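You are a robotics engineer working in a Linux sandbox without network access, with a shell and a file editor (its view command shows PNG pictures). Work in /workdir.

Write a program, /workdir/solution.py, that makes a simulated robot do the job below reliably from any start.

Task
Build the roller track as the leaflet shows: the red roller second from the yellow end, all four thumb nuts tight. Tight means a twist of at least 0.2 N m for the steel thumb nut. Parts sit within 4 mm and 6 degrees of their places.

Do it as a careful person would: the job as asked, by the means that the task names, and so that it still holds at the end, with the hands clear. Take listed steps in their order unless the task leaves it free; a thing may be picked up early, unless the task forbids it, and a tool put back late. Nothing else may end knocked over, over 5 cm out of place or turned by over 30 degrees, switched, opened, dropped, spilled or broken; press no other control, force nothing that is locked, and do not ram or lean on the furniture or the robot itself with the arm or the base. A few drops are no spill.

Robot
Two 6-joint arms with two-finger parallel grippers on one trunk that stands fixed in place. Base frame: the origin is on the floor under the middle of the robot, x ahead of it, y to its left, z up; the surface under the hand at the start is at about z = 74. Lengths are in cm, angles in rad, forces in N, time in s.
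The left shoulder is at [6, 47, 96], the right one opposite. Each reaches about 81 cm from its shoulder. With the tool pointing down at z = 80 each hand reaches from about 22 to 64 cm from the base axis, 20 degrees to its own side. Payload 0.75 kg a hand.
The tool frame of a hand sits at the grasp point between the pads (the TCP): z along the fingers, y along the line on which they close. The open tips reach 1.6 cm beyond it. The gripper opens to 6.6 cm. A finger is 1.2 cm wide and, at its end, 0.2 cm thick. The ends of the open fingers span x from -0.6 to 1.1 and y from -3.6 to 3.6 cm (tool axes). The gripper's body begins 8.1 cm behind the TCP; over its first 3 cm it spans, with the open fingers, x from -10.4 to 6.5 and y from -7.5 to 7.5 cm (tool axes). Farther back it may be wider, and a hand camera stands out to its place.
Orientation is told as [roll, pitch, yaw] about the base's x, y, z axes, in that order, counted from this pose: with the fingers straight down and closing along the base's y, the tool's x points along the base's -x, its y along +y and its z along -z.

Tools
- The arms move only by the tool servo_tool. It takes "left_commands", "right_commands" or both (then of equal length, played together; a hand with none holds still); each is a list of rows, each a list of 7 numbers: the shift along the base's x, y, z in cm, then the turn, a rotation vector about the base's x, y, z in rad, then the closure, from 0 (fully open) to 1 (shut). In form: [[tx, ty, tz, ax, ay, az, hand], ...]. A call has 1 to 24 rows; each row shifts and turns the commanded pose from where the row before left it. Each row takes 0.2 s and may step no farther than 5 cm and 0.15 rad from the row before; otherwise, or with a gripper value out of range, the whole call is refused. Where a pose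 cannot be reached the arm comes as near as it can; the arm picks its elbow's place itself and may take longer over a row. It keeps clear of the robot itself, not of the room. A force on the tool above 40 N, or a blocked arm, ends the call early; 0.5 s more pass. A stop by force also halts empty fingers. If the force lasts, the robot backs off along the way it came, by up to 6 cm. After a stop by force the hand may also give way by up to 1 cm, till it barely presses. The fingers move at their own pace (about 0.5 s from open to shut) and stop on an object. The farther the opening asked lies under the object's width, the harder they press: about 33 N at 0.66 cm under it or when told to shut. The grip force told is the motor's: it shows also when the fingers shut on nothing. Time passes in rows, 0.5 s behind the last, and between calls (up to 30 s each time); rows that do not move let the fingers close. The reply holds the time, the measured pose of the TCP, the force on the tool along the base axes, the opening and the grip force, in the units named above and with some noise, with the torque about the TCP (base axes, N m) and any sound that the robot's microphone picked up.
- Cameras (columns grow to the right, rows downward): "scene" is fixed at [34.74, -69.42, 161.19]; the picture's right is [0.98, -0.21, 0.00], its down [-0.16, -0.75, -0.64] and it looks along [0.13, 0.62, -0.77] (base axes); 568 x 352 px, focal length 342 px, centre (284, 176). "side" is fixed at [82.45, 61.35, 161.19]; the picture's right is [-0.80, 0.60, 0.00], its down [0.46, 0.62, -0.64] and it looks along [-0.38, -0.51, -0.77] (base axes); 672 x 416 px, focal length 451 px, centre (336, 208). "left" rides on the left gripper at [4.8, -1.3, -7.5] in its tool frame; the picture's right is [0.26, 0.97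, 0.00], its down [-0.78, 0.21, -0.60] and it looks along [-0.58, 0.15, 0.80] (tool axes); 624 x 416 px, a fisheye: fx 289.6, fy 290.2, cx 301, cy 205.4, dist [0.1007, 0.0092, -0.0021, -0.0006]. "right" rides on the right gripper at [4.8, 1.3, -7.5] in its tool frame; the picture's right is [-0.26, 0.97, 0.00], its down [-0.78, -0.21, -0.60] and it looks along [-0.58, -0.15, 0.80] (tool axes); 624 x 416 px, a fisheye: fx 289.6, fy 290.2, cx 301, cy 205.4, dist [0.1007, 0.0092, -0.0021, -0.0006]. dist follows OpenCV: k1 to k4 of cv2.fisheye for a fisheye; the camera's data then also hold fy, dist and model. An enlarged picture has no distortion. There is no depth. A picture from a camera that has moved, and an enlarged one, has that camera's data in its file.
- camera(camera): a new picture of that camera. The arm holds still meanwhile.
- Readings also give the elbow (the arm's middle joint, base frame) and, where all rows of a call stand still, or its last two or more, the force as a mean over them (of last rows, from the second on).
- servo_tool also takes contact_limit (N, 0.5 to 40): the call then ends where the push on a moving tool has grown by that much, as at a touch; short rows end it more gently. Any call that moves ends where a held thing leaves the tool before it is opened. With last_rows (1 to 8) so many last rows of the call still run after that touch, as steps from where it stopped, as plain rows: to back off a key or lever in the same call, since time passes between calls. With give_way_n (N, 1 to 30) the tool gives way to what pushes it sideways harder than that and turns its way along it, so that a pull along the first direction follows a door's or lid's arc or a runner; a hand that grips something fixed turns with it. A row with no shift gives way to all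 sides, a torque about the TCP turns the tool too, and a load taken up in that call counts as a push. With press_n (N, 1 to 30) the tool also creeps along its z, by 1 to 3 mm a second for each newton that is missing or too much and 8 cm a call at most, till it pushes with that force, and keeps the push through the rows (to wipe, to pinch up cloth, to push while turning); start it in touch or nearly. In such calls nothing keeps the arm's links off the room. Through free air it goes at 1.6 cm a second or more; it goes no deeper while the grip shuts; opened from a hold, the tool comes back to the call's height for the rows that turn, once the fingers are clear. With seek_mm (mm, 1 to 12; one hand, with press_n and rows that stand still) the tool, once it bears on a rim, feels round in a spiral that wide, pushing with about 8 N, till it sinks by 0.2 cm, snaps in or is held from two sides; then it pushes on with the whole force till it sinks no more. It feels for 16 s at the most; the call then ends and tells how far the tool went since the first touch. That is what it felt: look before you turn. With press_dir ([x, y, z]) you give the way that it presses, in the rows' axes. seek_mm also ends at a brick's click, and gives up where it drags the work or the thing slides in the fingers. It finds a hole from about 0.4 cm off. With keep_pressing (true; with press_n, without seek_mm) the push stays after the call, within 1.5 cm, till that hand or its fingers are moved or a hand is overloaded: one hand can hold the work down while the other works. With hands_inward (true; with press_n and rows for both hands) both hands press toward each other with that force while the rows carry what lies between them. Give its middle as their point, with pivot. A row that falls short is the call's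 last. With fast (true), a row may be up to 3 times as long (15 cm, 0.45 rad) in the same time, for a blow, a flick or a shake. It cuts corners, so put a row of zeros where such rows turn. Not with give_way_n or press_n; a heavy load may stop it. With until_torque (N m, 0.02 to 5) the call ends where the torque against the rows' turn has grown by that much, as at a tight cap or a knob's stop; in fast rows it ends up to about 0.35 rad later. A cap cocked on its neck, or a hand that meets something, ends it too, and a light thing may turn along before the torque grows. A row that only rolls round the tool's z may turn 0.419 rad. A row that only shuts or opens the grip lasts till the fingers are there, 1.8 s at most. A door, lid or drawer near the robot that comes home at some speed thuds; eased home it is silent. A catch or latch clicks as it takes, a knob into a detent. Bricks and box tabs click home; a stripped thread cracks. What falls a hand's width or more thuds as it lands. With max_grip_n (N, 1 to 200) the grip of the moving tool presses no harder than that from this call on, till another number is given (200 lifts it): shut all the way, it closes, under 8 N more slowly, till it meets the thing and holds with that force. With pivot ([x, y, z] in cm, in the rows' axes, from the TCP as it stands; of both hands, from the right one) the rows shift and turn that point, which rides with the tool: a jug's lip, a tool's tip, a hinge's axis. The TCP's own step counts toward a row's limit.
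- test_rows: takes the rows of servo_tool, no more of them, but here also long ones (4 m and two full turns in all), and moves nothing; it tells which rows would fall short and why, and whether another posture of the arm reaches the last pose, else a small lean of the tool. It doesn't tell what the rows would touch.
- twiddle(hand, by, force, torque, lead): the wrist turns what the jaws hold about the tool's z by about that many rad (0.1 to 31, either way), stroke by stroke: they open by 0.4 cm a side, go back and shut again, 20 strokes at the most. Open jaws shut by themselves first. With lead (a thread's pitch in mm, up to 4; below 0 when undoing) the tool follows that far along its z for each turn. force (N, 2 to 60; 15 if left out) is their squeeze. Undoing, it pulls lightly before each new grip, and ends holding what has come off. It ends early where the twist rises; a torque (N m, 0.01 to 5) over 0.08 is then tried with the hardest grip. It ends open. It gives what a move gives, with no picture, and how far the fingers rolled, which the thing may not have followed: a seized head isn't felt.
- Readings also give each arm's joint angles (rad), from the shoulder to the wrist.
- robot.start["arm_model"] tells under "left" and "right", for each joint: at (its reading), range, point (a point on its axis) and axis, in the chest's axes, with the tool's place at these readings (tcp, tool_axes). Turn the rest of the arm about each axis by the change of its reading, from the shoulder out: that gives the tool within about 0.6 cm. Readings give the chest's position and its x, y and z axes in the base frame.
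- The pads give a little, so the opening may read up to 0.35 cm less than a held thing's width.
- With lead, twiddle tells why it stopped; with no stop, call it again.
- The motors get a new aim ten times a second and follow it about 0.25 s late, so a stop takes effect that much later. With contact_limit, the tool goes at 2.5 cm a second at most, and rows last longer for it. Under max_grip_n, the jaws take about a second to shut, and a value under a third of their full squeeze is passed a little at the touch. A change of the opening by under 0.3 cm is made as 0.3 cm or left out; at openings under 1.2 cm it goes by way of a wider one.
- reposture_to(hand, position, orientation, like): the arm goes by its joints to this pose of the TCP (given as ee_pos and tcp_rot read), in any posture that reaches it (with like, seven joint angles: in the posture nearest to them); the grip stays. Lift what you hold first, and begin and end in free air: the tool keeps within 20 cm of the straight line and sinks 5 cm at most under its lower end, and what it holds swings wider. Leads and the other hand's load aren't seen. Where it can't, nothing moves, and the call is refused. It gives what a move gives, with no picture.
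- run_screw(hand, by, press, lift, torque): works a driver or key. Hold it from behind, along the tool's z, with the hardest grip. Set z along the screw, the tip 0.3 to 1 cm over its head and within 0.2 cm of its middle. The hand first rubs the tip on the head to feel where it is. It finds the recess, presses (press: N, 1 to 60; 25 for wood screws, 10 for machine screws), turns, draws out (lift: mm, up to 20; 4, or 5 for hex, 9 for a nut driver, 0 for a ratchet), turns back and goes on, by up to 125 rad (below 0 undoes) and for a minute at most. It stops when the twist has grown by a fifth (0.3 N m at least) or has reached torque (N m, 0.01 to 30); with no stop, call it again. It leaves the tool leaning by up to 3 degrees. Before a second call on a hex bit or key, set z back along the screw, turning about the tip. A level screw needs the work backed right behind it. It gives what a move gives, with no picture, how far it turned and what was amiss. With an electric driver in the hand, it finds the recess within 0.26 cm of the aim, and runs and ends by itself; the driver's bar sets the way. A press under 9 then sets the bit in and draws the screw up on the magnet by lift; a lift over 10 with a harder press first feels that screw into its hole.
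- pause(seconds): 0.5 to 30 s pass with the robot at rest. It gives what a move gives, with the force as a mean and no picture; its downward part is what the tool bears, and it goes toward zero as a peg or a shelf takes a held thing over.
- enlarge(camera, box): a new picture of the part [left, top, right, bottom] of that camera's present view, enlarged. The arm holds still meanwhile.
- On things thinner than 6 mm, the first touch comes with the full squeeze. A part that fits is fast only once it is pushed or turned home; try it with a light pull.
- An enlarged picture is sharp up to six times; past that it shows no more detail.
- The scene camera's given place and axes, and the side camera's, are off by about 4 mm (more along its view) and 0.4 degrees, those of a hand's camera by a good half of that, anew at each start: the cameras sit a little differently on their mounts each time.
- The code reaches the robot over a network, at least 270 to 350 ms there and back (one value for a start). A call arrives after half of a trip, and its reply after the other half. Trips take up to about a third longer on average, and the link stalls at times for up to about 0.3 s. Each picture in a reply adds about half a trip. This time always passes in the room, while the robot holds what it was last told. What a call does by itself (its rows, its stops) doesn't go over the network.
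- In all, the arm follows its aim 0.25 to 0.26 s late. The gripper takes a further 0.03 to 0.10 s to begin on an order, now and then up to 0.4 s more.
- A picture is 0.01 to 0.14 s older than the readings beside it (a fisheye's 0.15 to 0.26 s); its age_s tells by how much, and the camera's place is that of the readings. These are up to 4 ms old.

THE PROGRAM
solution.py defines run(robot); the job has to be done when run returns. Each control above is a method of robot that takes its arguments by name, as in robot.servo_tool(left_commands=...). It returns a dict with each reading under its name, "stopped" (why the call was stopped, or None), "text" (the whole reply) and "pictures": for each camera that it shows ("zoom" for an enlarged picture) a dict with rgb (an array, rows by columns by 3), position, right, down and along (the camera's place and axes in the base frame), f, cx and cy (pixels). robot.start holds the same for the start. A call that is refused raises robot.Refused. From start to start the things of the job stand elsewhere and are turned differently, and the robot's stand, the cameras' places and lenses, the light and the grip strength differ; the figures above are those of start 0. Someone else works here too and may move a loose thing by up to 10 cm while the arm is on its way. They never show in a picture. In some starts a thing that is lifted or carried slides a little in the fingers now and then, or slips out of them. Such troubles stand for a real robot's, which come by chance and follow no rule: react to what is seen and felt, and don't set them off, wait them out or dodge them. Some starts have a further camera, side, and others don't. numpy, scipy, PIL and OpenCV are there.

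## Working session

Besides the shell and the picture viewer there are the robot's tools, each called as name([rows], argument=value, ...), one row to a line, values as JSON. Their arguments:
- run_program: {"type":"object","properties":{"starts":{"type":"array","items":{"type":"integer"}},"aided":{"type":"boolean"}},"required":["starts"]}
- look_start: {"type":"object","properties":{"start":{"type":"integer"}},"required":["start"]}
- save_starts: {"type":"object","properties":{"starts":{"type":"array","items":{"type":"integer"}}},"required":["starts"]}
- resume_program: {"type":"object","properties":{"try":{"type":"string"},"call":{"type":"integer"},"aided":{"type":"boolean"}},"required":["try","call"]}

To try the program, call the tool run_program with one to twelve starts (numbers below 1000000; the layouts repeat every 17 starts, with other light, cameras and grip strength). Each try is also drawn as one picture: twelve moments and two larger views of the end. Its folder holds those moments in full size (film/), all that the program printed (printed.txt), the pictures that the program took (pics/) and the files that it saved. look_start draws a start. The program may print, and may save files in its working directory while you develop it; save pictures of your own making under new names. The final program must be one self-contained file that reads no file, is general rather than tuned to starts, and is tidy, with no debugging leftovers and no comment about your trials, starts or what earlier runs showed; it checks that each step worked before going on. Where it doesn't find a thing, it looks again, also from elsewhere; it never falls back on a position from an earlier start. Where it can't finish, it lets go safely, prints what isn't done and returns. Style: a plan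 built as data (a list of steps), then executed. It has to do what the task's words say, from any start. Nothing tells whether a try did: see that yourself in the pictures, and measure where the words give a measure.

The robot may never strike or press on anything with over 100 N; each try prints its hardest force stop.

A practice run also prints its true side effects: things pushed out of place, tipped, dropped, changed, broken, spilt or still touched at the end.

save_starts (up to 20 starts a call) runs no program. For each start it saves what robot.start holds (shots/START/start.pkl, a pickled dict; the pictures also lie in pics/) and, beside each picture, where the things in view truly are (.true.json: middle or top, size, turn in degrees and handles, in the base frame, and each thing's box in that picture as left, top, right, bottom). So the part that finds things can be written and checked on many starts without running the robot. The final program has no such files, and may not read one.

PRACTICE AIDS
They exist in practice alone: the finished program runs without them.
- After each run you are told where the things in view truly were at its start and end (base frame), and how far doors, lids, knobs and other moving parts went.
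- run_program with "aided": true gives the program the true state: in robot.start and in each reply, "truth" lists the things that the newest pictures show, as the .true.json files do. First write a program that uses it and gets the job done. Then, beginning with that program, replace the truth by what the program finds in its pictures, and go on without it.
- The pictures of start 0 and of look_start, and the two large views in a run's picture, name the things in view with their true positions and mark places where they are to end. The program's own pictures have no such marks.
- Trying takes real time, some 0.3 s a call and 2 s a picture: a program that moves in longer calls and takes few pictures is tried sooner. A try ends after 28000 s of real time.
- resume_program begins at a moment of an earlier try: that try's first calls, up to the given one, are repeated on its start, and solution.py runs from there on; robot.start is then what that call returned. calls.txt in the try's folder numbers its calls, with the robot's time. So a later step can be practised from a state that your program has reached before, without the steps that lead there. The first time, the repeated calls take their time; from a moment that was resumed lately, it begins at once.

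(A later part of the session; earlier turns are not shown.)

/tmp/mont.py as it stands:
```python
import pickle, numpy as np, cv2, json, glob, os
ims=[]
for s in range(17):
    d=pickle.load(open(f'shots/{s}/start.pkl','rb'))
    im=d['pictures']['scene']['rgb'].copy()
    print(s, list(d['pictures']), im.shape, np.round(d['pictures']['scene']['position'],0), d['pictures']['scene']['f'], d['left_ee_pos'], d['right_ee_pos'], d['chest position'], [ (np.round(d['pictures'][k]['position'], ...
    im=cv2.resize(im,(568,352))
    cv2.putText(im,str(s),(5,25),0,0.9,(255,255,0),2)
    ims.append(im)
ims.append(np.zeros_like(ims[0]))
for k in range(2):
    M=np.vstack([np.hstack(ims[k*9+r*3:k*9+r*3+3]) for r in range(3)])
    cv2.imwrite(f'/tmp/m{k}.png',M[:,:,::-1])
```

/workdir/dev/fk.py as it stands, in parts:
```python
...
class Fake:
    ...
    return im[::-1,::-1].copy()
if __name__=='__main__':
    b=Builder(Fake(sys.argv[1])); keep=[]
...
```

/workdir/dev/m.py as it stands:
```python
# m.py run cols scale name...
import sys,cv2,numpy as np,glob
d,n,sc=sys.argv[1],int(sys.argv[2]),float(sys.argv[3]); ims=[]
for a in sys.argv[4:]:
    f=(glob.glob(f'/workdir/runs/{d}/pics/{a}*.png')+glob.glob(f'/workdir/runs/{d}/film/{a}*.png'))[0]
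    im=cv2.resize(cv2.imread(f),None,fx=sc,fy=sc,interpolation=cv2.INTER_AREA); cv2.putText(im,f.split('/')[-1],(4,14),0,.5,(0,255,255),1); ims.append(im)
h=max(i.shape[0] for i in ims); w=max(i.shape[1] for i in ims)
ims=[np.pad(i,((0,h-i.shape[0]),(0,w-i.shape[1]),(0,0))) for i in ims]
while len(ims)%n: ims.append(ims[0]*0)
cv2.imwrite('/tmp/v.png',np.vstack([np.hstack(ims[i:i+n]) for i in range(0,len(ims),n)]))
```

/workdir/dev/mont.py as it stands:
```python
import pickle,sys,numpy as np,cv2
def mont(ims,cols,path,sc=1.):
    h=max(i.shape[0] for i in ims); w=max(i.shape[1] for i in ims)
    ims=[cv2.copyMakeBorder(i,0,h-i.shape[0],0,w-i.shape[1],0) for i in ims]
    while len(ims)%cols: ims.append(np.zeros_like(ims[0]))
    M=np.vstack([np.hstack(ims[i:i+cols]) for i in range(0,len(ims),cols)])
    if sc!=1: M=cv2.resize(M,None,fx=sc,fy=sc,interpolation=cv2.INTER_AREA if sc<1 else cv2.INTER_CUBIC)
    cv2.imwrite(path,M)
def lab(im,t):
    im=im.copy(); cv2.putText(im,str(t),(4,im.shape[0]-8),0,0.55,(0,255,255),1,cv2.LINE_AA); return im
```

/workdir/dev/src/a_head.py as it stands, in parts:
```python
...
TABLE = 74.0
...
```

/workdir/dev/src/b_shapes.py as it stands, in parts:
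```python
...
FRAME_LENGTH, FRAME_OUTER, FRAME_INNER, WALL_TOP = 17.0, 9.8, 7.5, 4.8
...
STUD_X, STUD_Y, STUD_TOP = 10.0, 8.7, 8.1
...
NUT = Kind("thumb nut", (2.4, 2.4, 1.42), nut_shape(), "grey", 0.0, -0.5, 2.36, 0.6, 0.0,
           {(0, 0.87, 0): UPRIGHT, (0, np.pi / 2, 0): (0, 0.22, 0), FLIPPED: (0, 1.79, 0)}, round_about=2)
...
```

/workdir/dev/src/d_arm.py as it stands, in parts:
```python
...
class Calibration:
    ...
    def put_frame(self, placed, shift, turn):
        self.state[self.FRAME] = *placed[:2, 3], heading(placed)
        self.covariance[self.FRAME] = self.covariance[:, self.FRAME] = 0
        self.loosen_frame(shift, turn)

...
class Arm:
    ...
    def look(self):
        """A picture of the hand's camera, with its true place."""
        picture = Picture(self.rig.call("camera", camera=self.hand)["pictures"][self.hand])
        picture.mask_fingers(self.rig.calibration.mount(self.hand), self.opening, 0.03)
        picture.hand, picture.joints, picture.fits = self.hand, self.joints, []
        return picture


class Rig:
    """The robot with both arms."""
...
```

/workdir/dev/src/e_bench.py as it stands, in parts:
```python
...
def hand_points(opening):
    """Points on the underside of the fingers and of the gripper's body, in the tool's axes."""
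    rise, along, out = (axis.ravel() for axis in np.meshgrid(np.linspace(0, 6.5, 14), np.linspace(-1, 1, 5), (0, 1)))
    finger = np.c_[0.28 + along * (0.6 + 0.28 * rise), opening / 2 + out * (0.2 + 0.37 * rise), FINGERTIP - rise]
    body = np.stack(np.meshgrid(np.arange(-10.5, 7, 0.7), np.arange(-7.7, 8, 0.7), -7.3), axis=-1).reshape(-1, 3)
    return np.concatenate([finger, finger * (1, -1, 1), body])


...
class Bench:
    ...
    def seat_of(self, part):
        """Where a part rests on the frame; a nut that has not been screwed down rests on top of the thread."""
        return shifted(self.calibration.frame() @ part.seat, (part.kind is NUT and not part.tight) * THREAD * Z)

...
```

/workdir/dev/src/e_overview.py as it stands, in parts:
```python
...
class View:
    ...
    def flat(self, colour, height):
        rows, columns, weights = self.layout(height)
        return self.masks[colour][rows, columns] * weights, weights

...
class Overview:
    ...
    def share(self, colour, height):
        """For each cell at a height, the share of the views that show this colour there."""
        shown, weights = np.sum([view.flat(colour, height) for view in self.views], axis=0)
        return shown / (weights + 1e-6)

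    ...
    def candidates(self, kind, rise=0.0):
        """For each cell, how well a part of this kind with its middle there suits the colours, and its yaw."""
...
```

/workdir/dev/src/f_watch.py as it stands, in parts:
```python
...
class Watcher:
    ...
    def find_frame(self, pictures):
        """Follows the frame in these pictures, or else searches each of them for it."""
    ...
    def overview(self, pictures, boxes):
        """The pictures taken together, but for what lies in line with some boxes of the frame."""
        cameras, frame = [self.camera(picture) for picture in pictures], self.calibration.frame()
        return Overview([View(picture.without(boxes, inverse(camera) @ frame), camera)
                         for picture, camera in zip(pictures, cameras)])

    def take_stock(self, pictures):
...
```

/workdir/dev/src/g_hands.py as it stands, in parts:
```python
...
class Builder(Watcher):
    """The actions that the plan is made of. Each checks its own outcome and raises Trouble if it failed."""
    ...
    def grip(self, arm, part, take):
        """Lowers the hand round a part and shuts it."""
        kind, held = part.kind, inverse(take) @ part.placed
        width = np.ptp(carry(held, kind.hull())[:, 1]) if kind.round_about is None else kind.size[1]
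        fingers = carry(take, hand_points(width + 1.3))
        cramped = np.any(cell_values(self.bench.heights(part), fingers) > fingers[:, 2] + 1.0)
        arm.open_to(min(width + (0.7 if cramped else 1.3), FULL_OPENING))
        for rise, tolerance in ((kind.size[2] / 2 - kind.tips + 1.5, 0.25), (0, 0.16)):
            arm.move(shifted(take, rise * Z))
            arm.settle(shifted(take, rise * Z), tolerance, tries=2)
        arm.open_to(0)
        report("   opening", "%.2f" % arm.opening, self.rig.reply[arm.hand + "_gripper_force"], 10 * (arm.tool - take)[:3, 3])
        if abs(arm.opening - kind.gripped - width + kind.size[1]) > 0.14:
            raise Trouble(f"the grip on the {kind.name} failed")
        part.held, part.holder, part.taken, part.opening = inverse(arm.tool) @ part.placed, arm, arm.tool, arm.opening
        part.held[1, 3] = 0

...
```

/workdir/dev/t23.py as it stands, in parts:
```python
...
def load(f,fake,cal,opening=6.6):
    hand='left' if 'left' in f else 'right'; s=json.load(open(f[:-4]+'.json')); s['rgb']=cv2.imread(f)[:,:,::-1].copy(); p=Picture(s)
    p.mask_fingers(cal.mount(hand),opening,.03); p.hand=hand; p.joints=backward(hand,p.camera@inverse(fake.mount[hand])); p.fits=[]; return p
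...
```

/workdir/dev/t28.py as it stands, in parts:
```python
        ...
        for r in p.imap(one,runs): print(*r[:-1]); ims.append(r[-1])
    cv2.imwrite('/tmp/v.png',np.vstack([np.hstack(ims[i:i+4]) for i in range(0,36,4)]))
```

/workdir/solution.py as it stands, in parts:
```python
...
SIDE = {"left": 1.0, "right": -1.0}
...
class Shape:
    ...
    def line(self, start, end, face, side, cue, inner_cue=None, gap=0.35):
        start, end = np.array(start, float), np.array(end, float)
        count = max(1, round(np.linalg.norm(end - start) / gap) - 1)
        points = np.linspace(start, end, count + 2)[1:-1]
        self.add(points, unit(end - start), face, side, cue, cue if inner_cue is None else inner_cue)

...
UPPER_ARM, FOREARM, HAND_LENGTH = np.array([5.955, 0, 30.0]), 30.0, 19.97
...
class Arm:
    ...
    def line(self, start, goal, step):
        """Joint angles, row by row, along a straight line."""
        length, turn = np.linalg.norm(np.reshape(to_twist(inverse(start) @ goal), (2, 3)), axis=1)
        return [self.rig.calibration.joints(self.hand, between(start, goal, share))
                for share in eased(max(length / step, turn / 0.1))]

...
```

run_program(starts=[2010,2002,2009], aided=true)

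```text
start 2010: the program ran to its end; ended at 151 s after 450 calls; force stops 0; side effects: none; picture: runs/036_start2010/film.png
truly, at the start (base frame, cm): track frame middle [53.7, 11.3, 78.0], turned -88.0 degrees; plain roller middle [54.4, 46.3, 76.1], turned -87.0 degrees; plain roller middle [54.7, 40.4, 76.1], turned -87.0 degrees; plain roller middle [63.9, -17.0, 76.1], turned -95.0 degrees; plain roller middle [63.4, -22.9, 76.1], turned -95.0 degrees; brake roller middle [55.0, 34.4, 76.1], turned -87.0 degrees; plain roller middle [62.9, -28.9, 76.1], turned -95.0 degrees; guide rail middle [33.4, 20.4, 75.1], turned -97.0 degrees; guide rail middle [40.4, 3.0, 75.1], turned -90.0 degrees; end stop middle [40.2, 38.5, 76.3], turned 180.0 degrees; entry block middle [59.3, 60.4, 75.3], turned 135.0 degrees; steel thumb nut middle [33.1, -0.2, 74.7], turned -22.0 degrees; steel thumb nut middle [40.1, -18.4, 74.7], turned -18.0 degrees; steel thumb nut middle [34.9, -18.4, 74.7], turned -112.0 degrees; steel thumb nut middle [35.3, -23.8, 74.7], turned 136.0 degrees; roller rest middle [54.7, 40.4, 74.5], turned -87.0 degrees
truly, at the end (base frame, cm): track frame middle [53.7, 11.3, 78.0], turned -88.0 degrees; plain roller middle [54.4, 46.3, 76.1], turned -87.0 degrees; plain roller middle [54.7, 40.4, 76.1], turned -87.0 degrees; plain roller middle [63.9, -17.0, 76.1], turned -95.0 degrees; plain roller middle [63.4, -22.9, 76.1], turned -95.0 degrees; brake roller middle [55.0, 34.4, 76.1], turned -87.0 degrees; plain roller middle [62.9, -28.9, 76.1], turned -95.0 degrees; guide rail middle [33.4, 20.4, 75.1], turned -97.0 degrees; guide rail middle [40.4, 3.0, 75.1], turned -90.0 degrees; end stop middle [40.2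, 38.5, 76.3], turned 180.0 degrees; entry block middle [59.3, 60.4, 75.3], turned 135.0 degrees; steel thumb nut middle [33.1, -0.2, 74.7], turned -22.0 degrees; steel thumb nut middle [40.1, -18.4, 74.7], turned -18.0 degrees; steel thumb nut middle [34.9, -18.4, 74.7], turned -112.0 degrees; steel thumb nut middle [35.3, -23.8, 74.7], turned 136.0 degrees; roller rest middle [54.7, 40.4, 74.5], turned -87.0 degrees
left hand would fall short: row 10 (row 10: the arm would meet the robot's body; short by 0.9 cm and 0.0 rad; no clear posture reaches the last pose from here; it does with the tool turned by [0.035, 0.209, 0.14] rad about the base axes)

start 2002: the program ran to its end; ended at 146 s after 450 calls; force stops 0; side effects: none; picture: runs/036_start2002/film.png
truly, at the start (base frame, cm): track frame middle [58.7, 5.3, 78.0], turned -97.0 degrees; plain roller middle [50.3, 40.9, 76.1], turned -87.0 degrees; plain roller middle [50.6, 34.9, 76.1], turned -87.0 degrees; plain roller middle [53.3, -19.0, 76.1], turned -85.0 degrees; plain roller middle [53.8, -25.0, 76.1], turned -85.0 degrees; brake roller middle [50.9, 28.9, 76.1], turned -87.0 degrees; plain roller middle [54.3, -31.0, 76.1], turned -85.0 degrees; guide rail middle [31.2, 8.3, 75.1], turned -92.0 degrees; guide rail middle [38.7, 7.4, 75.1], turned -96.0 degrees; end stop middle [34.4, 34.5, 76.3], turned 46.0 degrees; entry block middle [68.2, 40.6, 75.3], turned -55.0 degrees; steel thumb nut middle [37.5, -13.7, 74.7], turned 36.0 degrees; steel thumb nut middle [33.1, -22.1, 74.7], turned 52.0 degrees; steel thumb nut middle [40.6, -23.2, 74.7], turned -158.0 degrees; steel thumb nut middle [53.3, -39.0, 74.7], turned 150.0 degrees; roller rest middle [53.8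, -25.0, 74.5], turned -85.0 degrees
truly, at the end (base frame, cm): track frame middle [58.7, 5.3, 78.0], turned -97.0 degrees; plain roller middle [50.3, 40.9, 76.1], turned -87.0 degrees; plain roller middle [50.6, 34.9, 76.1], turned -87.0 degrees; plain roller middle [53.3, -19.0, 76.1], turned -85.0 degrees; plain roller middle [53.8, -25.0, 76.1], turned -85.0 degrees; brake roller middle [50.9, 28.9, 76.1], turned -87.0 degrees; plain roller middle [54.3, -31.0, 76.1], turned -85.0 degrees; guide rail middle [31.2, 8.3, 75.1], turned -92.0 degrees; guide rail middle [38.7, 7.4, 75.1], turned -96.0 degrees; end stop middle [34.4, 34.5, 76.3], turned 46.0 degrees; entry block middle [68.2, 40.6, 75.3], turned -55.0 degrees; steel thumb nut middle [37.5, -13.7, 74.7], turned 36.0 degrees; steel thumb nut middle [33.1, -22.1, 74.7], turned 52.0 degrees; steel thumb nut middle [40.6, -23.2, 74.7], turned -158.0 degrees; steel thumb nut middle [53.3, -39.0, 74.7], turned 150.0 degrees; roller rest middle [53.8, -25.0, 74.5], turned -85.0 degrees
left hand would fall short: row 10 (row 10: the arm would meet the robot's body; short by 1.3 cm and 0.0 rad; no clear posture reaches the last pose from here; it does with the tool turned by [-0.122, 0.227, 0.017] rad about the base axes)

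start 2009: the program ran to its end; ended at 152 s after 450 calls; force stops 0; side effects: none; picture: runs/036_start2009/film.png
truly, at the start (base frame, cm): track frame middle [52.4, 2.9, 78.0], turned 87.0 degrees; plain roller middle [55.9, 44.2, 75.5], turned -98.0 degrees; plain roller middle [49.2, 30.8, 76.1], turned -91.0 degrees; plain roller middle [55.4, -23.2, 76.1], turned -108.0 degrees; plain roller middle [53.5, -28.9, 76.1], turned -108.0 degrees; brake roller middle [49.1, 24.8, 76.1], turned -91.0 degrees; plain roller middle [51.7, -34.6, 76.1], turned -108.0 degrees; guide rail middle [27.5, 1.9, 75.1], turned -91.0 degrees; guide rail middle [34.4, 2.6, 75.1], turned -86.0 degrees; end stop middle [36.0, 27.5, 76.3], turned -8.0 degrees; entry block middle [28.8, 33.5, 75.3], turned 15.0 degrees; steel thumb nut middle [38.3, -27.4, 74.7], turned 64.0 degrees; steel thumb nut middle [31.0, -37.4, 74.7], turned -32.0 degrees; steel thumb nut middle [32.2, -21.1, 74.7], turned 178.0 degrees; steel thumb nut middle [53.3, -43.8, 74.7], turned -54.0 degrees; roller rest middle [53.5, -28.9, 74.5], turned -108.0 degrees
truly, at the end (base frame, cm): track frame middle [52.4, 2.9, 78.0], turned 87.0 degrees; plain roller middle [55.9, 44.2, 75.5], turned -98.0 degrees; plain roller middle [49.2, 30.8, 76.1], turned -91.0 degrees; plain roller middle [55.4, -23.2, 76.1], turned -108.0 degrees; plain roller middle [53.5, -28.9, 76.1], turned -108.0 degrees; brake roller middle [49.1, 24.8, 76.1], turned -91.0 degrees; plain roller middle [51.7, -34.6, 76.1], turned -108.0 degrees; guide rail middle [27.5, 1.9, 75.1], turned -91.0 degrees; guide rail middle [34.4, 2.6, 75.1], turned -86.0 degrees; end stop middle [36.0, 27.5, 76.3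], turned -8.0 degrees; entry block middle [28.8, 33.5, 75.3], turned 15.0 degrees; steel thumb nut middle [38.3, -27.4, 74.7], turned 64.0 degrees; steel thumb nut middle [31.0, -37.4, 74.7], turned -32.0 degrees; steel thumb nut middle [32.2, -21.1, 74.7], turned 178.0 degrees; steel thumb nut middle [53.3, -43.8, 74.7], turned -54.0 degrees; roller rest middle [53.5, -28.9, 74.5], turned -108.0 degrees
every row is in reach
```

```bash
cd /workdir/dev && cp old/final2.py ../solution.py && cat > z3.py <<'P'
from ld import *
import re,collections
D=sum([pickle.load(open(f,'rb')) for f in glob.glob('../runs/036_*/probe.pkl')],[])
print(collections.Counter(re.sub(r'[-\d.]+','#',t)[:110] for _,_,t in D).most_common(8))
bad=np.array(['row 10' in t for _,_,t in D]); W=np.array([T[:3,3]-HAND_LENGTH*T[:3,2] for _,T,_ in D]); W[:,1]*=[SIDE[h] for h,_,_ in D]
im=np.full((700,1500,3),255,np.uint8)
for w,b in zip(W,bad):
    cv2.circle(im,(int(350+w[1]*12),int(690-(w[0]-12)*38)),3,(0,0,255) if b else (0,160,0),-1)
    if abs(w[1])<25: cv2.circle(im,(int(1050+(w[2]-86)*22),int(690-(w[0]-12)*38)),3,(0,0,255) if b else (0,160,0),-1)
for x in range(14,30,2): cv2.line(im,(0,690-(x-12)*38),(1500,690-(x-12)*38),(200,200,200)); cv2.putText(im,str(x),(0,690-(x-12)*38),0,.5,(0,0,0))
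for y in range(-20,60,10): cv2.putText(im,str(y),(350+y*12,695),0,.5,(0,0,0))
for z in range(86,106,4): cv2.putText(im,str(z),(1050+(z-86)*22,695),0,.5,(0,0,0))
cv2.imwrite('/tmp/v.png',im)
P
python z3.py
```

```text
[('every row is in reach', 1076), ("left hand would fall short: row # (row #: the arm would meet the robot's body; short by # cm and # rad; no cle", 84), ("right hand would fall short: row # (row #: the arm would meet the robot's body; short by # cm and # rad; no cl", 73), ('right hand would fall short: row #, #, #, #, #, # (row #: the arm would meet the other arm; short by # cm and ', 33), ('right hand would fall short: row #, #, #, #, # (row #: the arm would meet the other arm; short by # cm and # r', 18), ('right hand would fall short: row #, #, #, # (row #: the arm would meet the other arm; short by # cm and # rad;', 15), ("left hand would fall short: row #, # (row #: the arm would meet the robot's body; short by # cm and # rad; no ", 11), ("right hand would fall short: row #, # (row #: the arm would meet the robot's body; short by # cm and # rad; no", 10)]
```

View /tmp/v.png

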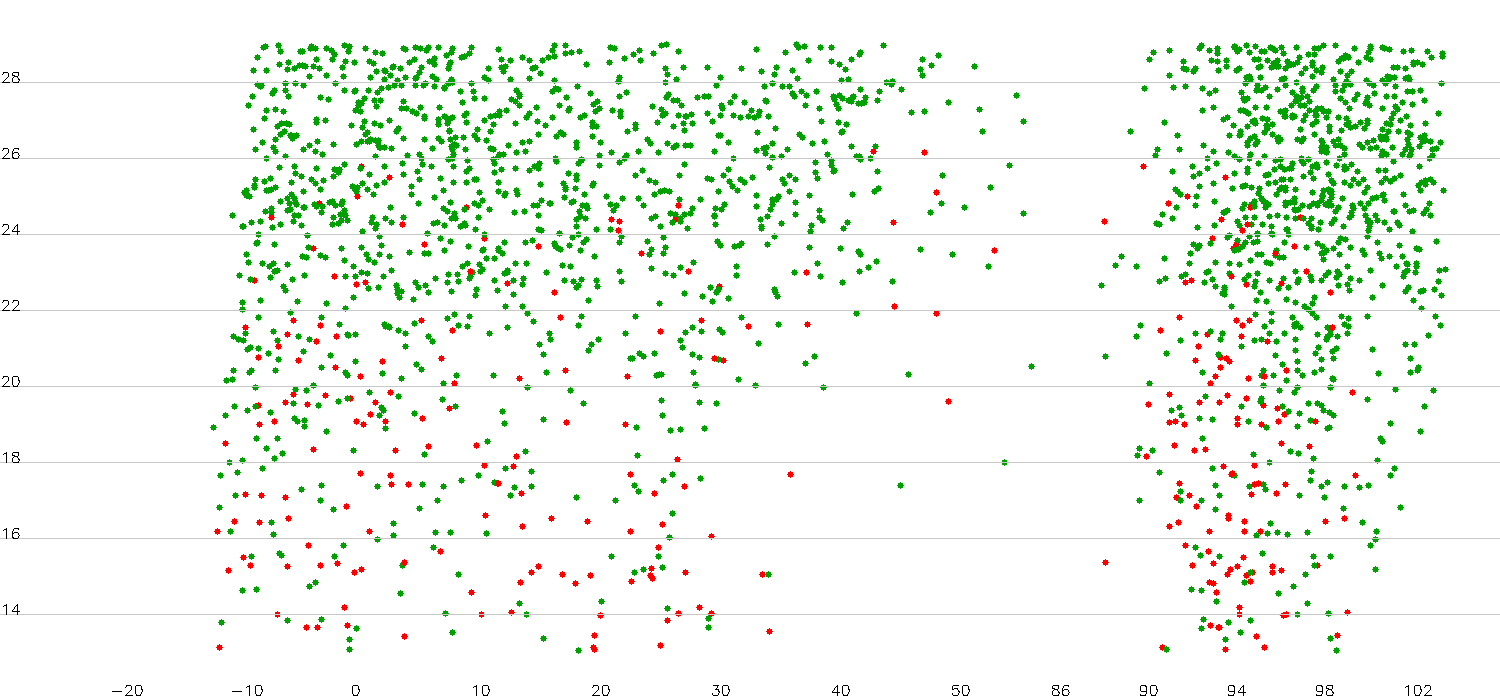

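```bash
cd /workdir/dev && cat > z4.py <<'P'
from ld import *
from scipy.optimize import differential_evolution as de
D=[d for d in sum([pickle.load(open(f,'rb')) for f in glob.glob('../runs/036_*/probe.pkl')],[]) if 'other arm' not in d[2]]
bad=np.array(['body' in t for _,_,t in D]); T=np.array([T for _,T,_ in D]); print(len(D),bad.sum())
def pts(P): return np.einsum('nij,pj->npi',T[:,:3,:3],P)+T[:,None,:3,3]
def best(s):
    o=np.argsort(s); e=np.cumsum(~bad[o])+(bad.sum()-np.cumsum(bad[o])); return e.min(),s[o][e.argmin()],s[bad].max(),np.sum(~bad&(s<=s[bad].max()))
for z in(-8,-11,-14):
    P=np.array([(x,y,z) for x in(-10.4,6.5) for y in(-7.5,7.5)]); print(z,best(pts(P)[...,0].min(1)))
def f(v):
    P=np.array([(v[0],v[1],v[2]),(v[0],-v[1],v[2]),(v[3],v[4],v[5]),(v[3],-v[4],v[5]),(0,0,v[6])])
    Q=pts(P); return np.maximum(Q[...,0]-np.array([0,0,0,0,v[8]]),Q[...,2]-v[7]).min(1)
r=de(lambda v:(lambda b:b[0]+0.3*b[3])(best(f(v))),[(-14,0),(0,9),(-16,-5),(0,12),(0,9),(-16,-5),(-22,-10),(65,95),(0,8)],maxiter=150,seed=0,tol=0); print(r.x,best(f(r.x)))
s=f(r.x)
for P in ([(-10.4,0,-9)],[(-10.4,0,-9),(0,7.5,-9),(0,-7.5,-9),(6.5,0,-9)],[(-10.4,0,-11),(0,7.5,-11),(0,-7.5,-11),(6.5,0,-11)],[(-10.4,2,-11),(-10.4,-2,-11),(0,7.5,-11),(0,-7.5,-11),(0,0,-20)]):
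    print(P,best(pts(np.array(P,float))[...,0].min(1)))
W=pts(np.array([(0,0,-20.)]))[:,0]; old=(W[:,0]<20)&(abs(W[:,1])<27); print('old rule missed',np.sum(bad&~old),'false',np.sum(old&~bad))
P
python z4.py
```

```text
1266 181
-8 (np.int64(160), np.float64(10.845031342217403), np.float64(19.975511941763152), np.int64(848))
-11 (np.int64(150), np.float64(10.346972566006645), np.float64(18.030461803465997), np.int64(711))
-14 (np.int64(144), np.float64(10.069001537275966), np.float64(16.554073555983166), np.int64(551))
[ -6.22   0.05 -13.4    0.04   2.24  -5.62 -10.56  67.64   3.02] (np.int64(68), np.float64(20.655294066114067), np.float64(21.892666109002292), np.int64(186))
[(-10.4, 0, -9)] (np.int64(165), np.float64(12.4136796409213), np.float64(32.65964638703714), np.int64(730))
[(-10.4, 0, -9), (0, 7.5, -9), (0, -7.5, -9), (6.5, 0, -9)] (np.int64(165), np.float64(12.4136796409213), np.float64(20.17213857450989), np.int64(593))
[(-10.4, 0, -11), (0, 7.5, -11), (0, -7.5, -11), (6.5, 0, -11)] (np.int64(159), np.float64(14.214845234687681), np.float64(19.144629613099845), np.int64(456))
[(-10.4, 2, -11), (-10.4, -2, -11), (0, 7.5, -11), (0, -7.5, -11), (0, 0, -20)] (np.int64(157), np.float64(11.65881654877955), np.float64(20.396373630324263), np.int64(601))
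old rule missed 75 false 84
```

```bash
cd /workdir/dev && cat > z5.py <<'P'
from ld import *
import re
from scipy.optimize import differential_evolution as de
D=[d for d in sum([pickle.load(open(f,'rb')) for f in glob.glob('../runs/036_*/probe.pkl')],[]) if 'other arm' not in d[2]]
bad=np.array(['body' in t and 'row 10' in t for _,_,t in D]); T=np.array([T for _,T,_ in D]); print(len(D),bad.sum())
def pts(P): return np.einsum('nij,pj->npi',T[:,:3,:3],P)+T[:,None,:3,3]
def best(s):
    o=np.argsort(s); e=np.cumsum(~bad[o])+(bad.sum()-np.cumsum(bad[o])); return int(e.min()),round(s[o][e.argmin()],2),round(s[bad].max(),2),int(np.sum(~bad&(s<=s[bad].max())))
def f(v):
    P=np.array([(v[0],v[1],v[2]),(v[0],-v[1],v[2]),(v[3],0,v[4]),(0,0,v[5]),(0,0,v[10])])
    Q=pts(P); d=np.hypot(np.maximum(Q[...,0]-10,0),np.maximum(np.abs(Q[...,2]-v[6])-v[7],0))
    return (d-np.array([0,0,v[8],v[9],v[11]])).min(1)
def g(v):
    Q=pts(np.array([(v[0],v[1],v[2]),(v[0],-v[1],v[2]),(v[3],0,v[4]),(0,0,v[5]),(0,0,v[10])]))
    d=np.hypot(np.maximum(Q[...,0]-v[12],0),np.maximum(np.abs(Q[...,2]-v[6])-v[7],0)); return (d-np.array([0,0,v[8],v[9],v[11]])).min(1)
r=de(lambda v:(lambda b:b[0]+0.2*b[3])(best(g(v))),[(-14,5),(0,9),(-18,-5),(-12,10),(-16,-5),(-22,-10),(70,100),(0,10),(-4,5),(-4,6),(-14,0),(-4,6),(8,20)],maxiter=400,seed=0,tol=0,popsize=10); print(r.x,best(g(r.x)))
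# pictures: blocked poses by tool x axis direction and lean
im=np.full((700,1400,3),255,np.uint8); W=pts(np.array([(0,0,-12.)]))[:,0]
for t,w,b in zip(T,W,bad):
    c=(0,0,255) if b else (0,160,0)
    cv2.circle(im,(int(350+np.arctan2(t[1,0],t[0,0])*100),int(690-(w[0]-14)*38)),3,c,-1)
    cv2.circle(im,(int(750+(w[2]-80)*35),int(690-(w[0]-14)*38)),3,c,-1)
for x in range(14,32,2): cv2.line(im,(0,690-(x-14)*38),(1500,690-(x-14)*38),(200,200,200)); cv2.putText(im,str(x),(0,690-(x-14)*38),0,.5,(0,0,0))
for z in range(80,100,2): cv2.putText(im,str(z),(750+(z-80)*35,695),0,.5,(0,0,0))
cv2.imwrite('/tmp/v.png',im)
P
python z5.py
```

```text
1266 159
[ -9.1    0.55 -12.89  -0.78 -10.48 -14.55  82.51   1.01   4.48  -1.07  -3.     3.59  16.77] (70, np.float64(2.58), np.float64(4.05), 229)
```

View /tmp/v.png

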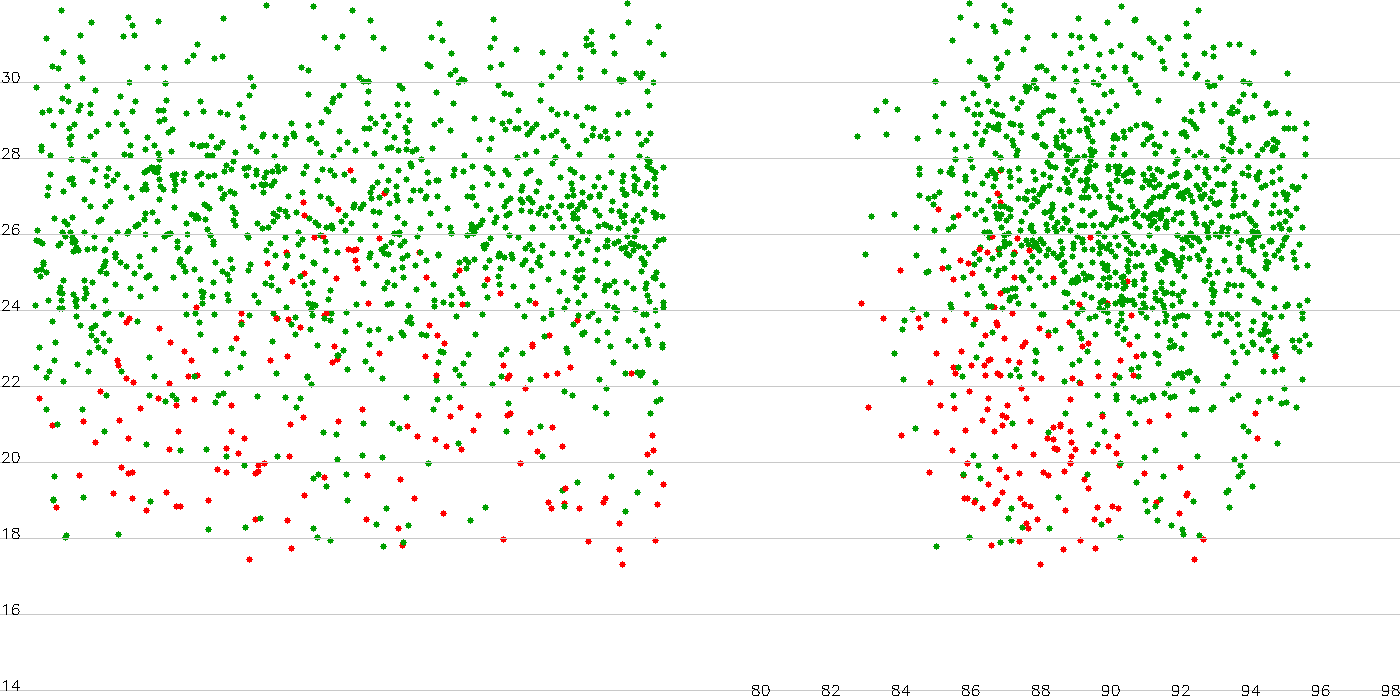

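```bash
cd /workdir/dev && cat > z6.py <<'P'
from ld import *
from scipy.optimize import differential_evolution as de
for f in glob.glob('../runs/036_*/probe.pkl'):
  s=pickle.load(open('../shots/%s/start.pkl'%f.split('start')[1][:4],'rb')); print(f,s['chest position'])
  D=[d for d in pickle.load(open(f,'rb')) if 'other arm' not in d[2]]
  bad=np.array(['body' in t and 'row 10' in t for _,_,t in D]); T=np.array([T for _,T,_ in D]); print(len(D),bad.sum())
  def pts(P): return np.einsum('nij,pj->npi',T[:,:3,:3],P)+T[:,None,:3,3]
  def best(s):
    o=np.argsort(s); e=np.cumsum(~bad[o])+(bad.sum()-np.cumsum(bad[o])); return int(e.min()),round(s[o][e.argmin()],2),round(s[bad].max(),2),int(np.sum(~bad&(s<=s[bad].max())))
  def g(v):
    Q=pts(np.array([(v[0],v[1],v[2]),(v[0],-v[1],v[2]),(v[3],0,v[4]),(0,0,v[5]),(0,0,v[10])]))
    d=np.hypot(np.maximum(Q[...,0]-v[12],0),np.maximum(np.abs(Q[...,2]-v[6])-v[7],0)); return (d-np.array([0,0,v[8],v[9],v[11]])).min(1)
  if bad.sum():
    r=de(lambda v:(lambda b:b[0]+0.2*b[3])(best(g(v))),[(-14,5),(0,9),(-18,-5),(-12,10),(-16,-5),(-22,-10),(70,100),(0,10),(-4,5),(-4,6),(-14,0),(-4,6),(8,20)],maxiter=300,seed=0,tol=0,popsize=8); print(r.x,best(g(r.x)))
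P
python z6.py; python m.py 032_start2010 2 1.2 000_scene 000_side
```

```text
../runs/036_start2002/probe.pkl [-0.0, -0.01, 96.01]
431 63
[ -9.15   0.66 -12.9   -2.38 -10.03 -10.4   73.53   8.17   3.42   5.02  -3.59   3.64  15.79] (15, np.float64(4.23), np.float64(5.26), 64)
../runs/036_start2010/probe.pkl [0.0, -0.01, 96.0]
450 65
[ -0.34   2.46  -9.01  -6.9  -11.85 -19.22  74.     8.87  -1.14   0.24  -0.56   0.71  17.26] (19, np.float64(5.11), np.float64(6.21), 69)
../runs/036_start2009/probe.pkl [-0.01, 0.01, 96.01]
385 31
[ -7.74   0.29 -14.98  -1.41  -5.93 -12.28  82.55   5.1    1.15  -3.05 -12.29   2.45  19.81] (17, np.float64(0.0), np.float64(1.44), 39)
```

View /tmp/v.png

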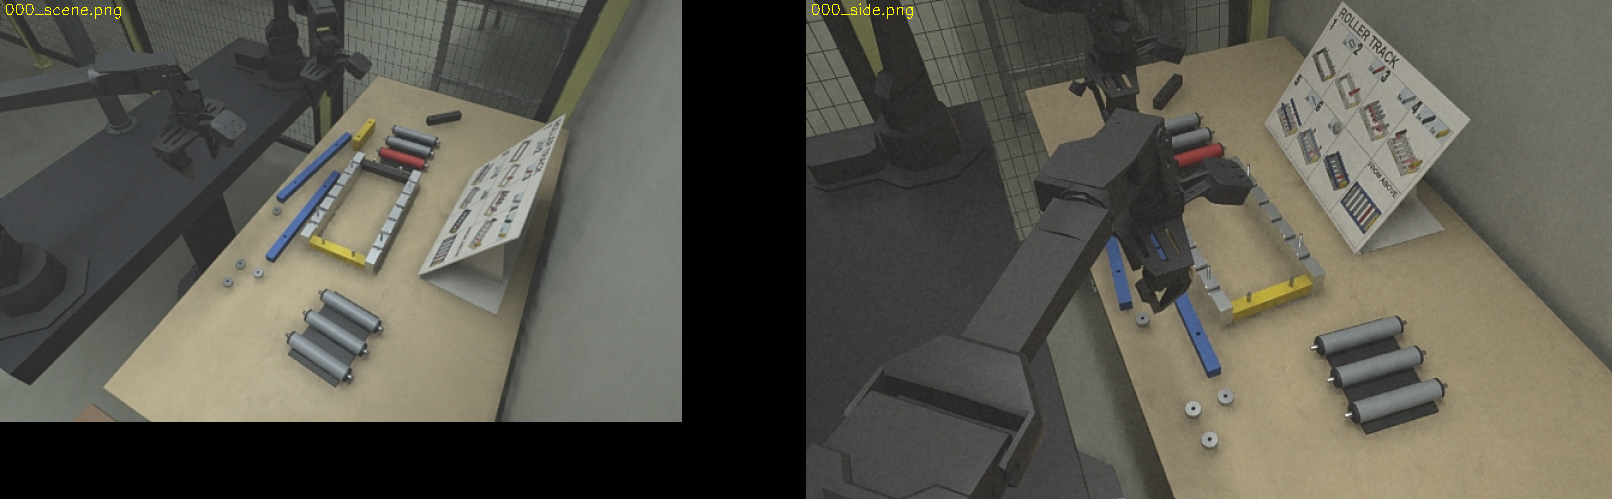

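```bash
cd /workdir/dev && cat > z7.py <<'P'
from ld import *
from scipy.optimize import differential_evolution as de
D=[d for d in sum([pickle.load(open(f,'rb')) for f in glob.glob('../runs/036_*/probe.pkl')],[]) if 'other arm' not in d[2]]
bad=np.array(['body' in t and 'row 10' in t for _,_,t in D]); T=np.array([T for _,T,_ in D]); print(len(D),bad.sum())
def pts(P,T=T): return np.einsum('nij,pj->npi',T[:,:3,:3],P)+T[:,None,:3,3]
def rep(name,P):
    Q=pts(P); out=[]
    for z0 in np.arange(80,94,1.):
        s=np.maximum(Q[...,0]-18,Q[...,2]-z0).min(1); th=np.sort(s[bad])[-2]; out.append((int(np.sum(~bad&(s<=th))),z0,round(th,2)))
    print(name,sorted(out)[:3])
rep('hand_points',hand_points(3.6))
a=np.arange(12)*np.pi/6
for r,z in((7.5,-8),(7.5,-11),(6,-11),(5,-11),(4,-10)):
  for tail in ((-10.4,0,-11),(-10.4,0,-13),(-9,0,-13)):
    rep(f'ring {r} {z} {tail}',np.r_[np.c_[r*np.cos(a),r*np.sin(a),a*0+z],[tail],np.c_[3*np.cos(a),3*np.sin(a),a*0-19]])
P
python z7.py
```

```text
1266 159
hand_points [(543, np.float64(82.0), np.float64(2.44)), (593, np.float64(81.0), np.float64(3.06)), (602, np.float64(80.0), np.float64(3.56))]
ring 7.5 -8 (-10.4, 0, -11) [(385, np.float64(87.0), np.float64(1.14)), (401, np.float64(88.0), np.float64(0.98)), (457, np.float64(89.0), np.float64(0.98))]
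ring 7.5 -8 (-10.4, 0, -13) [(342, np.float64(89.0), np.float64(0.39)), (348, np.float64(88.0), np.float64(0.72)), (357, np.float64(87.0), np.float64(1.02))]
ring 7.5 -8 (-9, 0, -13) [(456, np.float64(88.0), np.float64(1.3)), (462, np.float64(86.0), np.float64(2.02)), (465, np.float64(87.0), np.float64(1.74))]
ring 7.5 -11 (-10.4, 0, -11) [(414, np.float64(90.0), np.float64(0.98)), (457, np.float64(91.0), np.float64(0.98)), (508, np.float64(92.0), np.float64(0.98))]
ring 7.5 -11 (-10.4, 0, -13) [(349, np.float64(92.0), np.float64(0.06)), (374, np.float64(90.0), np.float64(0.79)), (387, np.float64(93.0), np.float64(0.06))]
ring 7.5 -11 (-9, 0, -13) [(486, np.float64(90.0), np.float64(1.52)), (495, np.float64(89.0), np.float64(1.79)), (513, np.float64(91.0), np.float64(1.3))]
ring 6 -11 (-10.4, 0, -11) [(313, np.float64(90.0), np.float64(1.14)), (335, np.float64(91.0), np.float64(1.03)), (378, np.float64(92.0), np.float64(1.03))]
ring 6 -11 (-10.4, 0, -13) [(315, np.float64(91.0), np.float64(1.03)), (330, np.float64(90.0), np.float64(1.35)), (333, np.float64(92.0), np.float64(0.86))]
ring 6 -11 (-9, 0, -13) [(344, np.float64(91.0), np.float64(1.3)), (366, np.float64(90.0), np.float64(1.74)), (383, np.float64(92.0), np.float64(1.3))]
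ring 5 -11 (-10.4, 0, -11) [(341, np.float64(90.0), np.float64(1.85)), (380, np.float64(91.0), np.float64(1.85)), (394, np.float64(89.0), np.float64(2.42))]
ring 5 -11 (-10.4, 0, -13) [(357, np.float64(90.0), np.float64(2.02)), (362, np.float64(91.0), np.float64(1.85)), (413, np.float64(92.0), np.float64(1.85))]
ring 5 -11 (-9, 0, -13) [(324, np.float64(90.0), np.float64(2.02)), (332, np.float64(91.0), np.float64(1.85)), (381, np.float64(92.0), np.float64(1.85))]
ring 4 -10 (-10.4, 0, -11) [(360, np.float64(88.0), np.float64(2.94)), (388, np.float64(89.0), np.float64(2.81)), (441, np.float64(90.0), np.float64(2.81))]
ring 4 -10 (-10.4, 0, -13) [(374, np.float64(88.0), np.float64(3.17)), (380, np.float64(89.0), np.float64(2.86)), (433, np.float64(90.0), np.float64(2.81))]
ring 4 -10 (-9, 0, -13) [(348, np.float64(88.0), np.float64(3.17)), (348, np.float64(89.0), np.float64(2.86)), (389, np.float64(90.0), np.float64(2.81))]
```

```bash
cd /workdir/runs && for d in 02[2-9]_*; do [ -f $d/printed.txt ] && echo "$d: $(grep -c 'thumb nut.*left the tool\|nut has slipped\|nut is not seen in' $d/printed.txt) nutdrops, $(grep -c 'left the tool\|has slipped\|not seen in' $d/printed.txt) all; $(grep -c 'is built' $d/printed.txt) $(grep 'Not done' $d/printed.txt | cut -c1-60) $(grep 'not found' $d/printed.txt | head -1| cut -c30-)"; done | grep -v ' 0 all; 1'
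```

```text
022_start408: 1 nutdrops, 3 all; 1  
022_start414: 0 nutdrops, 2 all; 1  
023_start417: 2 nutdrops, 3 all; 0 Not done: mount thumb nut 4; tighten thumb nut 4; check the  
023_start424: 2 nutdrops, 2 all; 1  
024_start1001: 0 nutdrops, 1 all; 1  
024_start1005: 1 nutdrops, 1 all; 0 Not done: find the frame and the parts; find a way for the f  not found: plain roller
024_start1006: 1 nutdrops, 2 all; 1  
024_start1009: 0 nutdrops, 1 all; 1  
027_start1005: 0 nutdrops, 1 all; 1  
027_start1006: 0 nutdrops, 2 all; 0 Not done: mount entry block 1; mount rail 1; mount rail 2; m 
027_start431: 2 nutdrops, 2 all; 1  
027_start432: 1 nutdrops, 1 all; 1  
027_start435: 1 nutdrops, 1 all; 1  
027_start437: 1 nutdrops, 4 all; 1  
028_start430: 0 nutdrops, 1 all; 0  
028_start431: 0 nutdrops, 0 all; 0  
028_start432: 0 nutdrops, 0 all; 0  
028_start433: 0 nutdrops, 0 all; 0  er
028_start434: 0 nutdrops, 0 all; 0  
028_start435: 0 nutdrops, 0 all; 0  er
028_start436: 0 nutdrops, 0 all; 0  
028_start437: 0 nutdrops, 0 all; 0  
029_start441: 1 nutdrops, 1 all; 1  
029_start442: 0 nutdrops, 0 all; 0 Not done: find the frame and the parts; set upright what has  not found: plain roller
029_start444: 0 nutdrops, 2 all; 1  
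029_start446: 0 nutdrops, 1 all; 0 Not done: find the frame and the parts; set upright what has  not found: entry block, rail
029_start447: 0 nutdrops, 3 all; 1  
029_start450: 0 nutdrops, 2 all; 1  
029_start451: 1 nutdrops, 1 all; 1  
```

```bash
cd /workdir/dev && cat > z8.py <<'P'
from fk import *
import ld,zlib
ld.Rig.play=lambda *a,**k:None
def make(run,state,first):
    f=Fake(run); b=Builder(f); S=pickle.loads(zlib.decompress(open(state,'rb').read()))
    b.calibration.__dict__=S['cal']; b.bench.__dict__.update(S['bench']); b.calibrated=True
    f.files=[x for x in f.files if int(x.split('/')[-1].split('_')[0])>=first]
    return b,f
if __name__=='__main__':
    b,f=make('032_start2002','old/s2002.pkl',1153)
    b.calibration.put_frame(flat(38.8,1.8,-np.pi/2),0.4,0.01); b.bench.lane[:]=0
    for p in b.bench.parts:
        if p.kind is not NUT: p.mounted=True
        elif np.linalg.norm(b.bench.seat_of(p)[:2,3]-(30.1,11.8))<2: p.mounted=p.tight=True
    b.doubts.append(np.array([40,22.]))
    P=[b.rig.arms[h].look() for h in ['left']*6+['right']*6]
    b.find_frame(P)
    b.examine=lambda p:None
    b.take_stock(P)
    x,y=FRAME_LENGTH+0.2,FRAME_OUTER+0.2
    ov=b.overview(P,[((-x,-y,0),(x,y,STUD_TOP))])
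    ims=[ov.share('grey',TABLE+1.42),ov.share('table',TABLE+1.42),ov.share('dark',TABLE+1.42),ov.candidates(NUT)[0]]
    cv2.imwrite('/tmp/v.png',np.vstack([cv2.resize((np.clip(i,0,1)*255).astype(np.uint8)[20:190,100:480][::-1,::-1],None,fx=2,fy=2) for i in ims[:2]+ims[3:]]))
P
python z8.py
```

```text
  frame right q 0.78 n 583 [-2.78 -1.86  0.28  3.33 -4.47  0.29]
  frame left q 0.64 n 548 [ 1.92  1.86 -0.25  4.02 -0.43 -1.84]
  frame left q 0.68 n 481 [ 1.05  0.26  1.56  3.49 -1.13 -2.6 ]
  frame right q 0.91 n 364 [-0.11  2.11 -0.59  4.04 -1.   -1.91]
  frame right q 0.76 n 522 [-0.57 -0.41  0.22 -0.08  1.25  0.77]
  frame left q 0.85 n 503 [ 0.26  0.4  -0.15  0.77  0.05 -0.56]
  frame right q 0.71 n 289 [ 0.26 -0.19 -0.1   0.53 -0.41  1.31]
  frame left q 0.70 n 191 [ 0.66 -0.81  0.79 -0.75 -1.55 -0.77]
  candidate thumb nut 1.00 [ 53.25 -38.75]
  part thumb nut q 0.94 n 96 [ 0.43 -0.87 -0.36 -0.29  0.47  0.  ]
  candidate thumb nut 1.00 [ 40.5 -23. ]
  part thumb nut q 0.92 n 100 [ 0.3  -1.34 -0.18  0.27  0.28  0.  ]
  candidate thumb nut 0.57 [45.5  26.75]
  part thumb nut q 0.35 n 100 [ 1.01  1.62  0.07 -0.04  0.02 -0.  ]
  candidate thumb nut 0.56 [44.75 42.5 ]
  part thumb nut q 0.35 n 96 [ 1.68  0.48 -0.   -0.14  0.11  0.  ]
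  candidate thumb nut 0.55 [54.5  43.25]
  part thumb nut q 0.35 n 96 [ 1.78 -2.17  0.   -0.06 -0.02 -0.  ]
  candidate thumb nut 0.54 [ 73.75 -17.25]
  part thumb nut q 0.46 n 113 [ 2.32  1.05  0.12 -0.17  0.32  0.  ]
  candidate thumb nut 0.54 [ 57.5 -17. ]
  part thumb nut q 0.30 n 104 [-0.38  1.89 -0.02 -0.2  -0.04 -0.  ]
  candidate thumb nut 0.53 [ 58.5 -32.5]
  part thumb nut q 0.26 n 107 [ 2.18  8.46 -0.18 -0.11 -0.08 -0.  ]
  candidate thumb nut 0.53 [73.75 22.75]
  part thumb nut q 0.44 n 113 [ 1.36 -2.08  0.03  0.28  0.1  -0.  ]
  candidate thumb nut 0.51 [ 49.25 -32.75]
  part thumb nut q 0.45 n 98 [ 2.86 -2.97 -0.04 -0.1  -0.14 -0.  ]
  candidate thumb nut 0.50 [55. 28.]
  part thumb nut q 0.21 n 100 [ 3.52  1.    0.    0.01  0.06 -0.  ]
  lead thumb nut 0.57 [45.5  26.75 74.71] 0
  lead thumb nut 0.56 [44.75 42.5  74.71] 0
  lead thumb nut 0.55 [54.5  43.25 74.71] 0
  lead thumb nut 0.54 [ 57.5  -17.    74.71] 0
  lead thumb nut 0.53 [ 58.5  -32.5   74.71] 0
```

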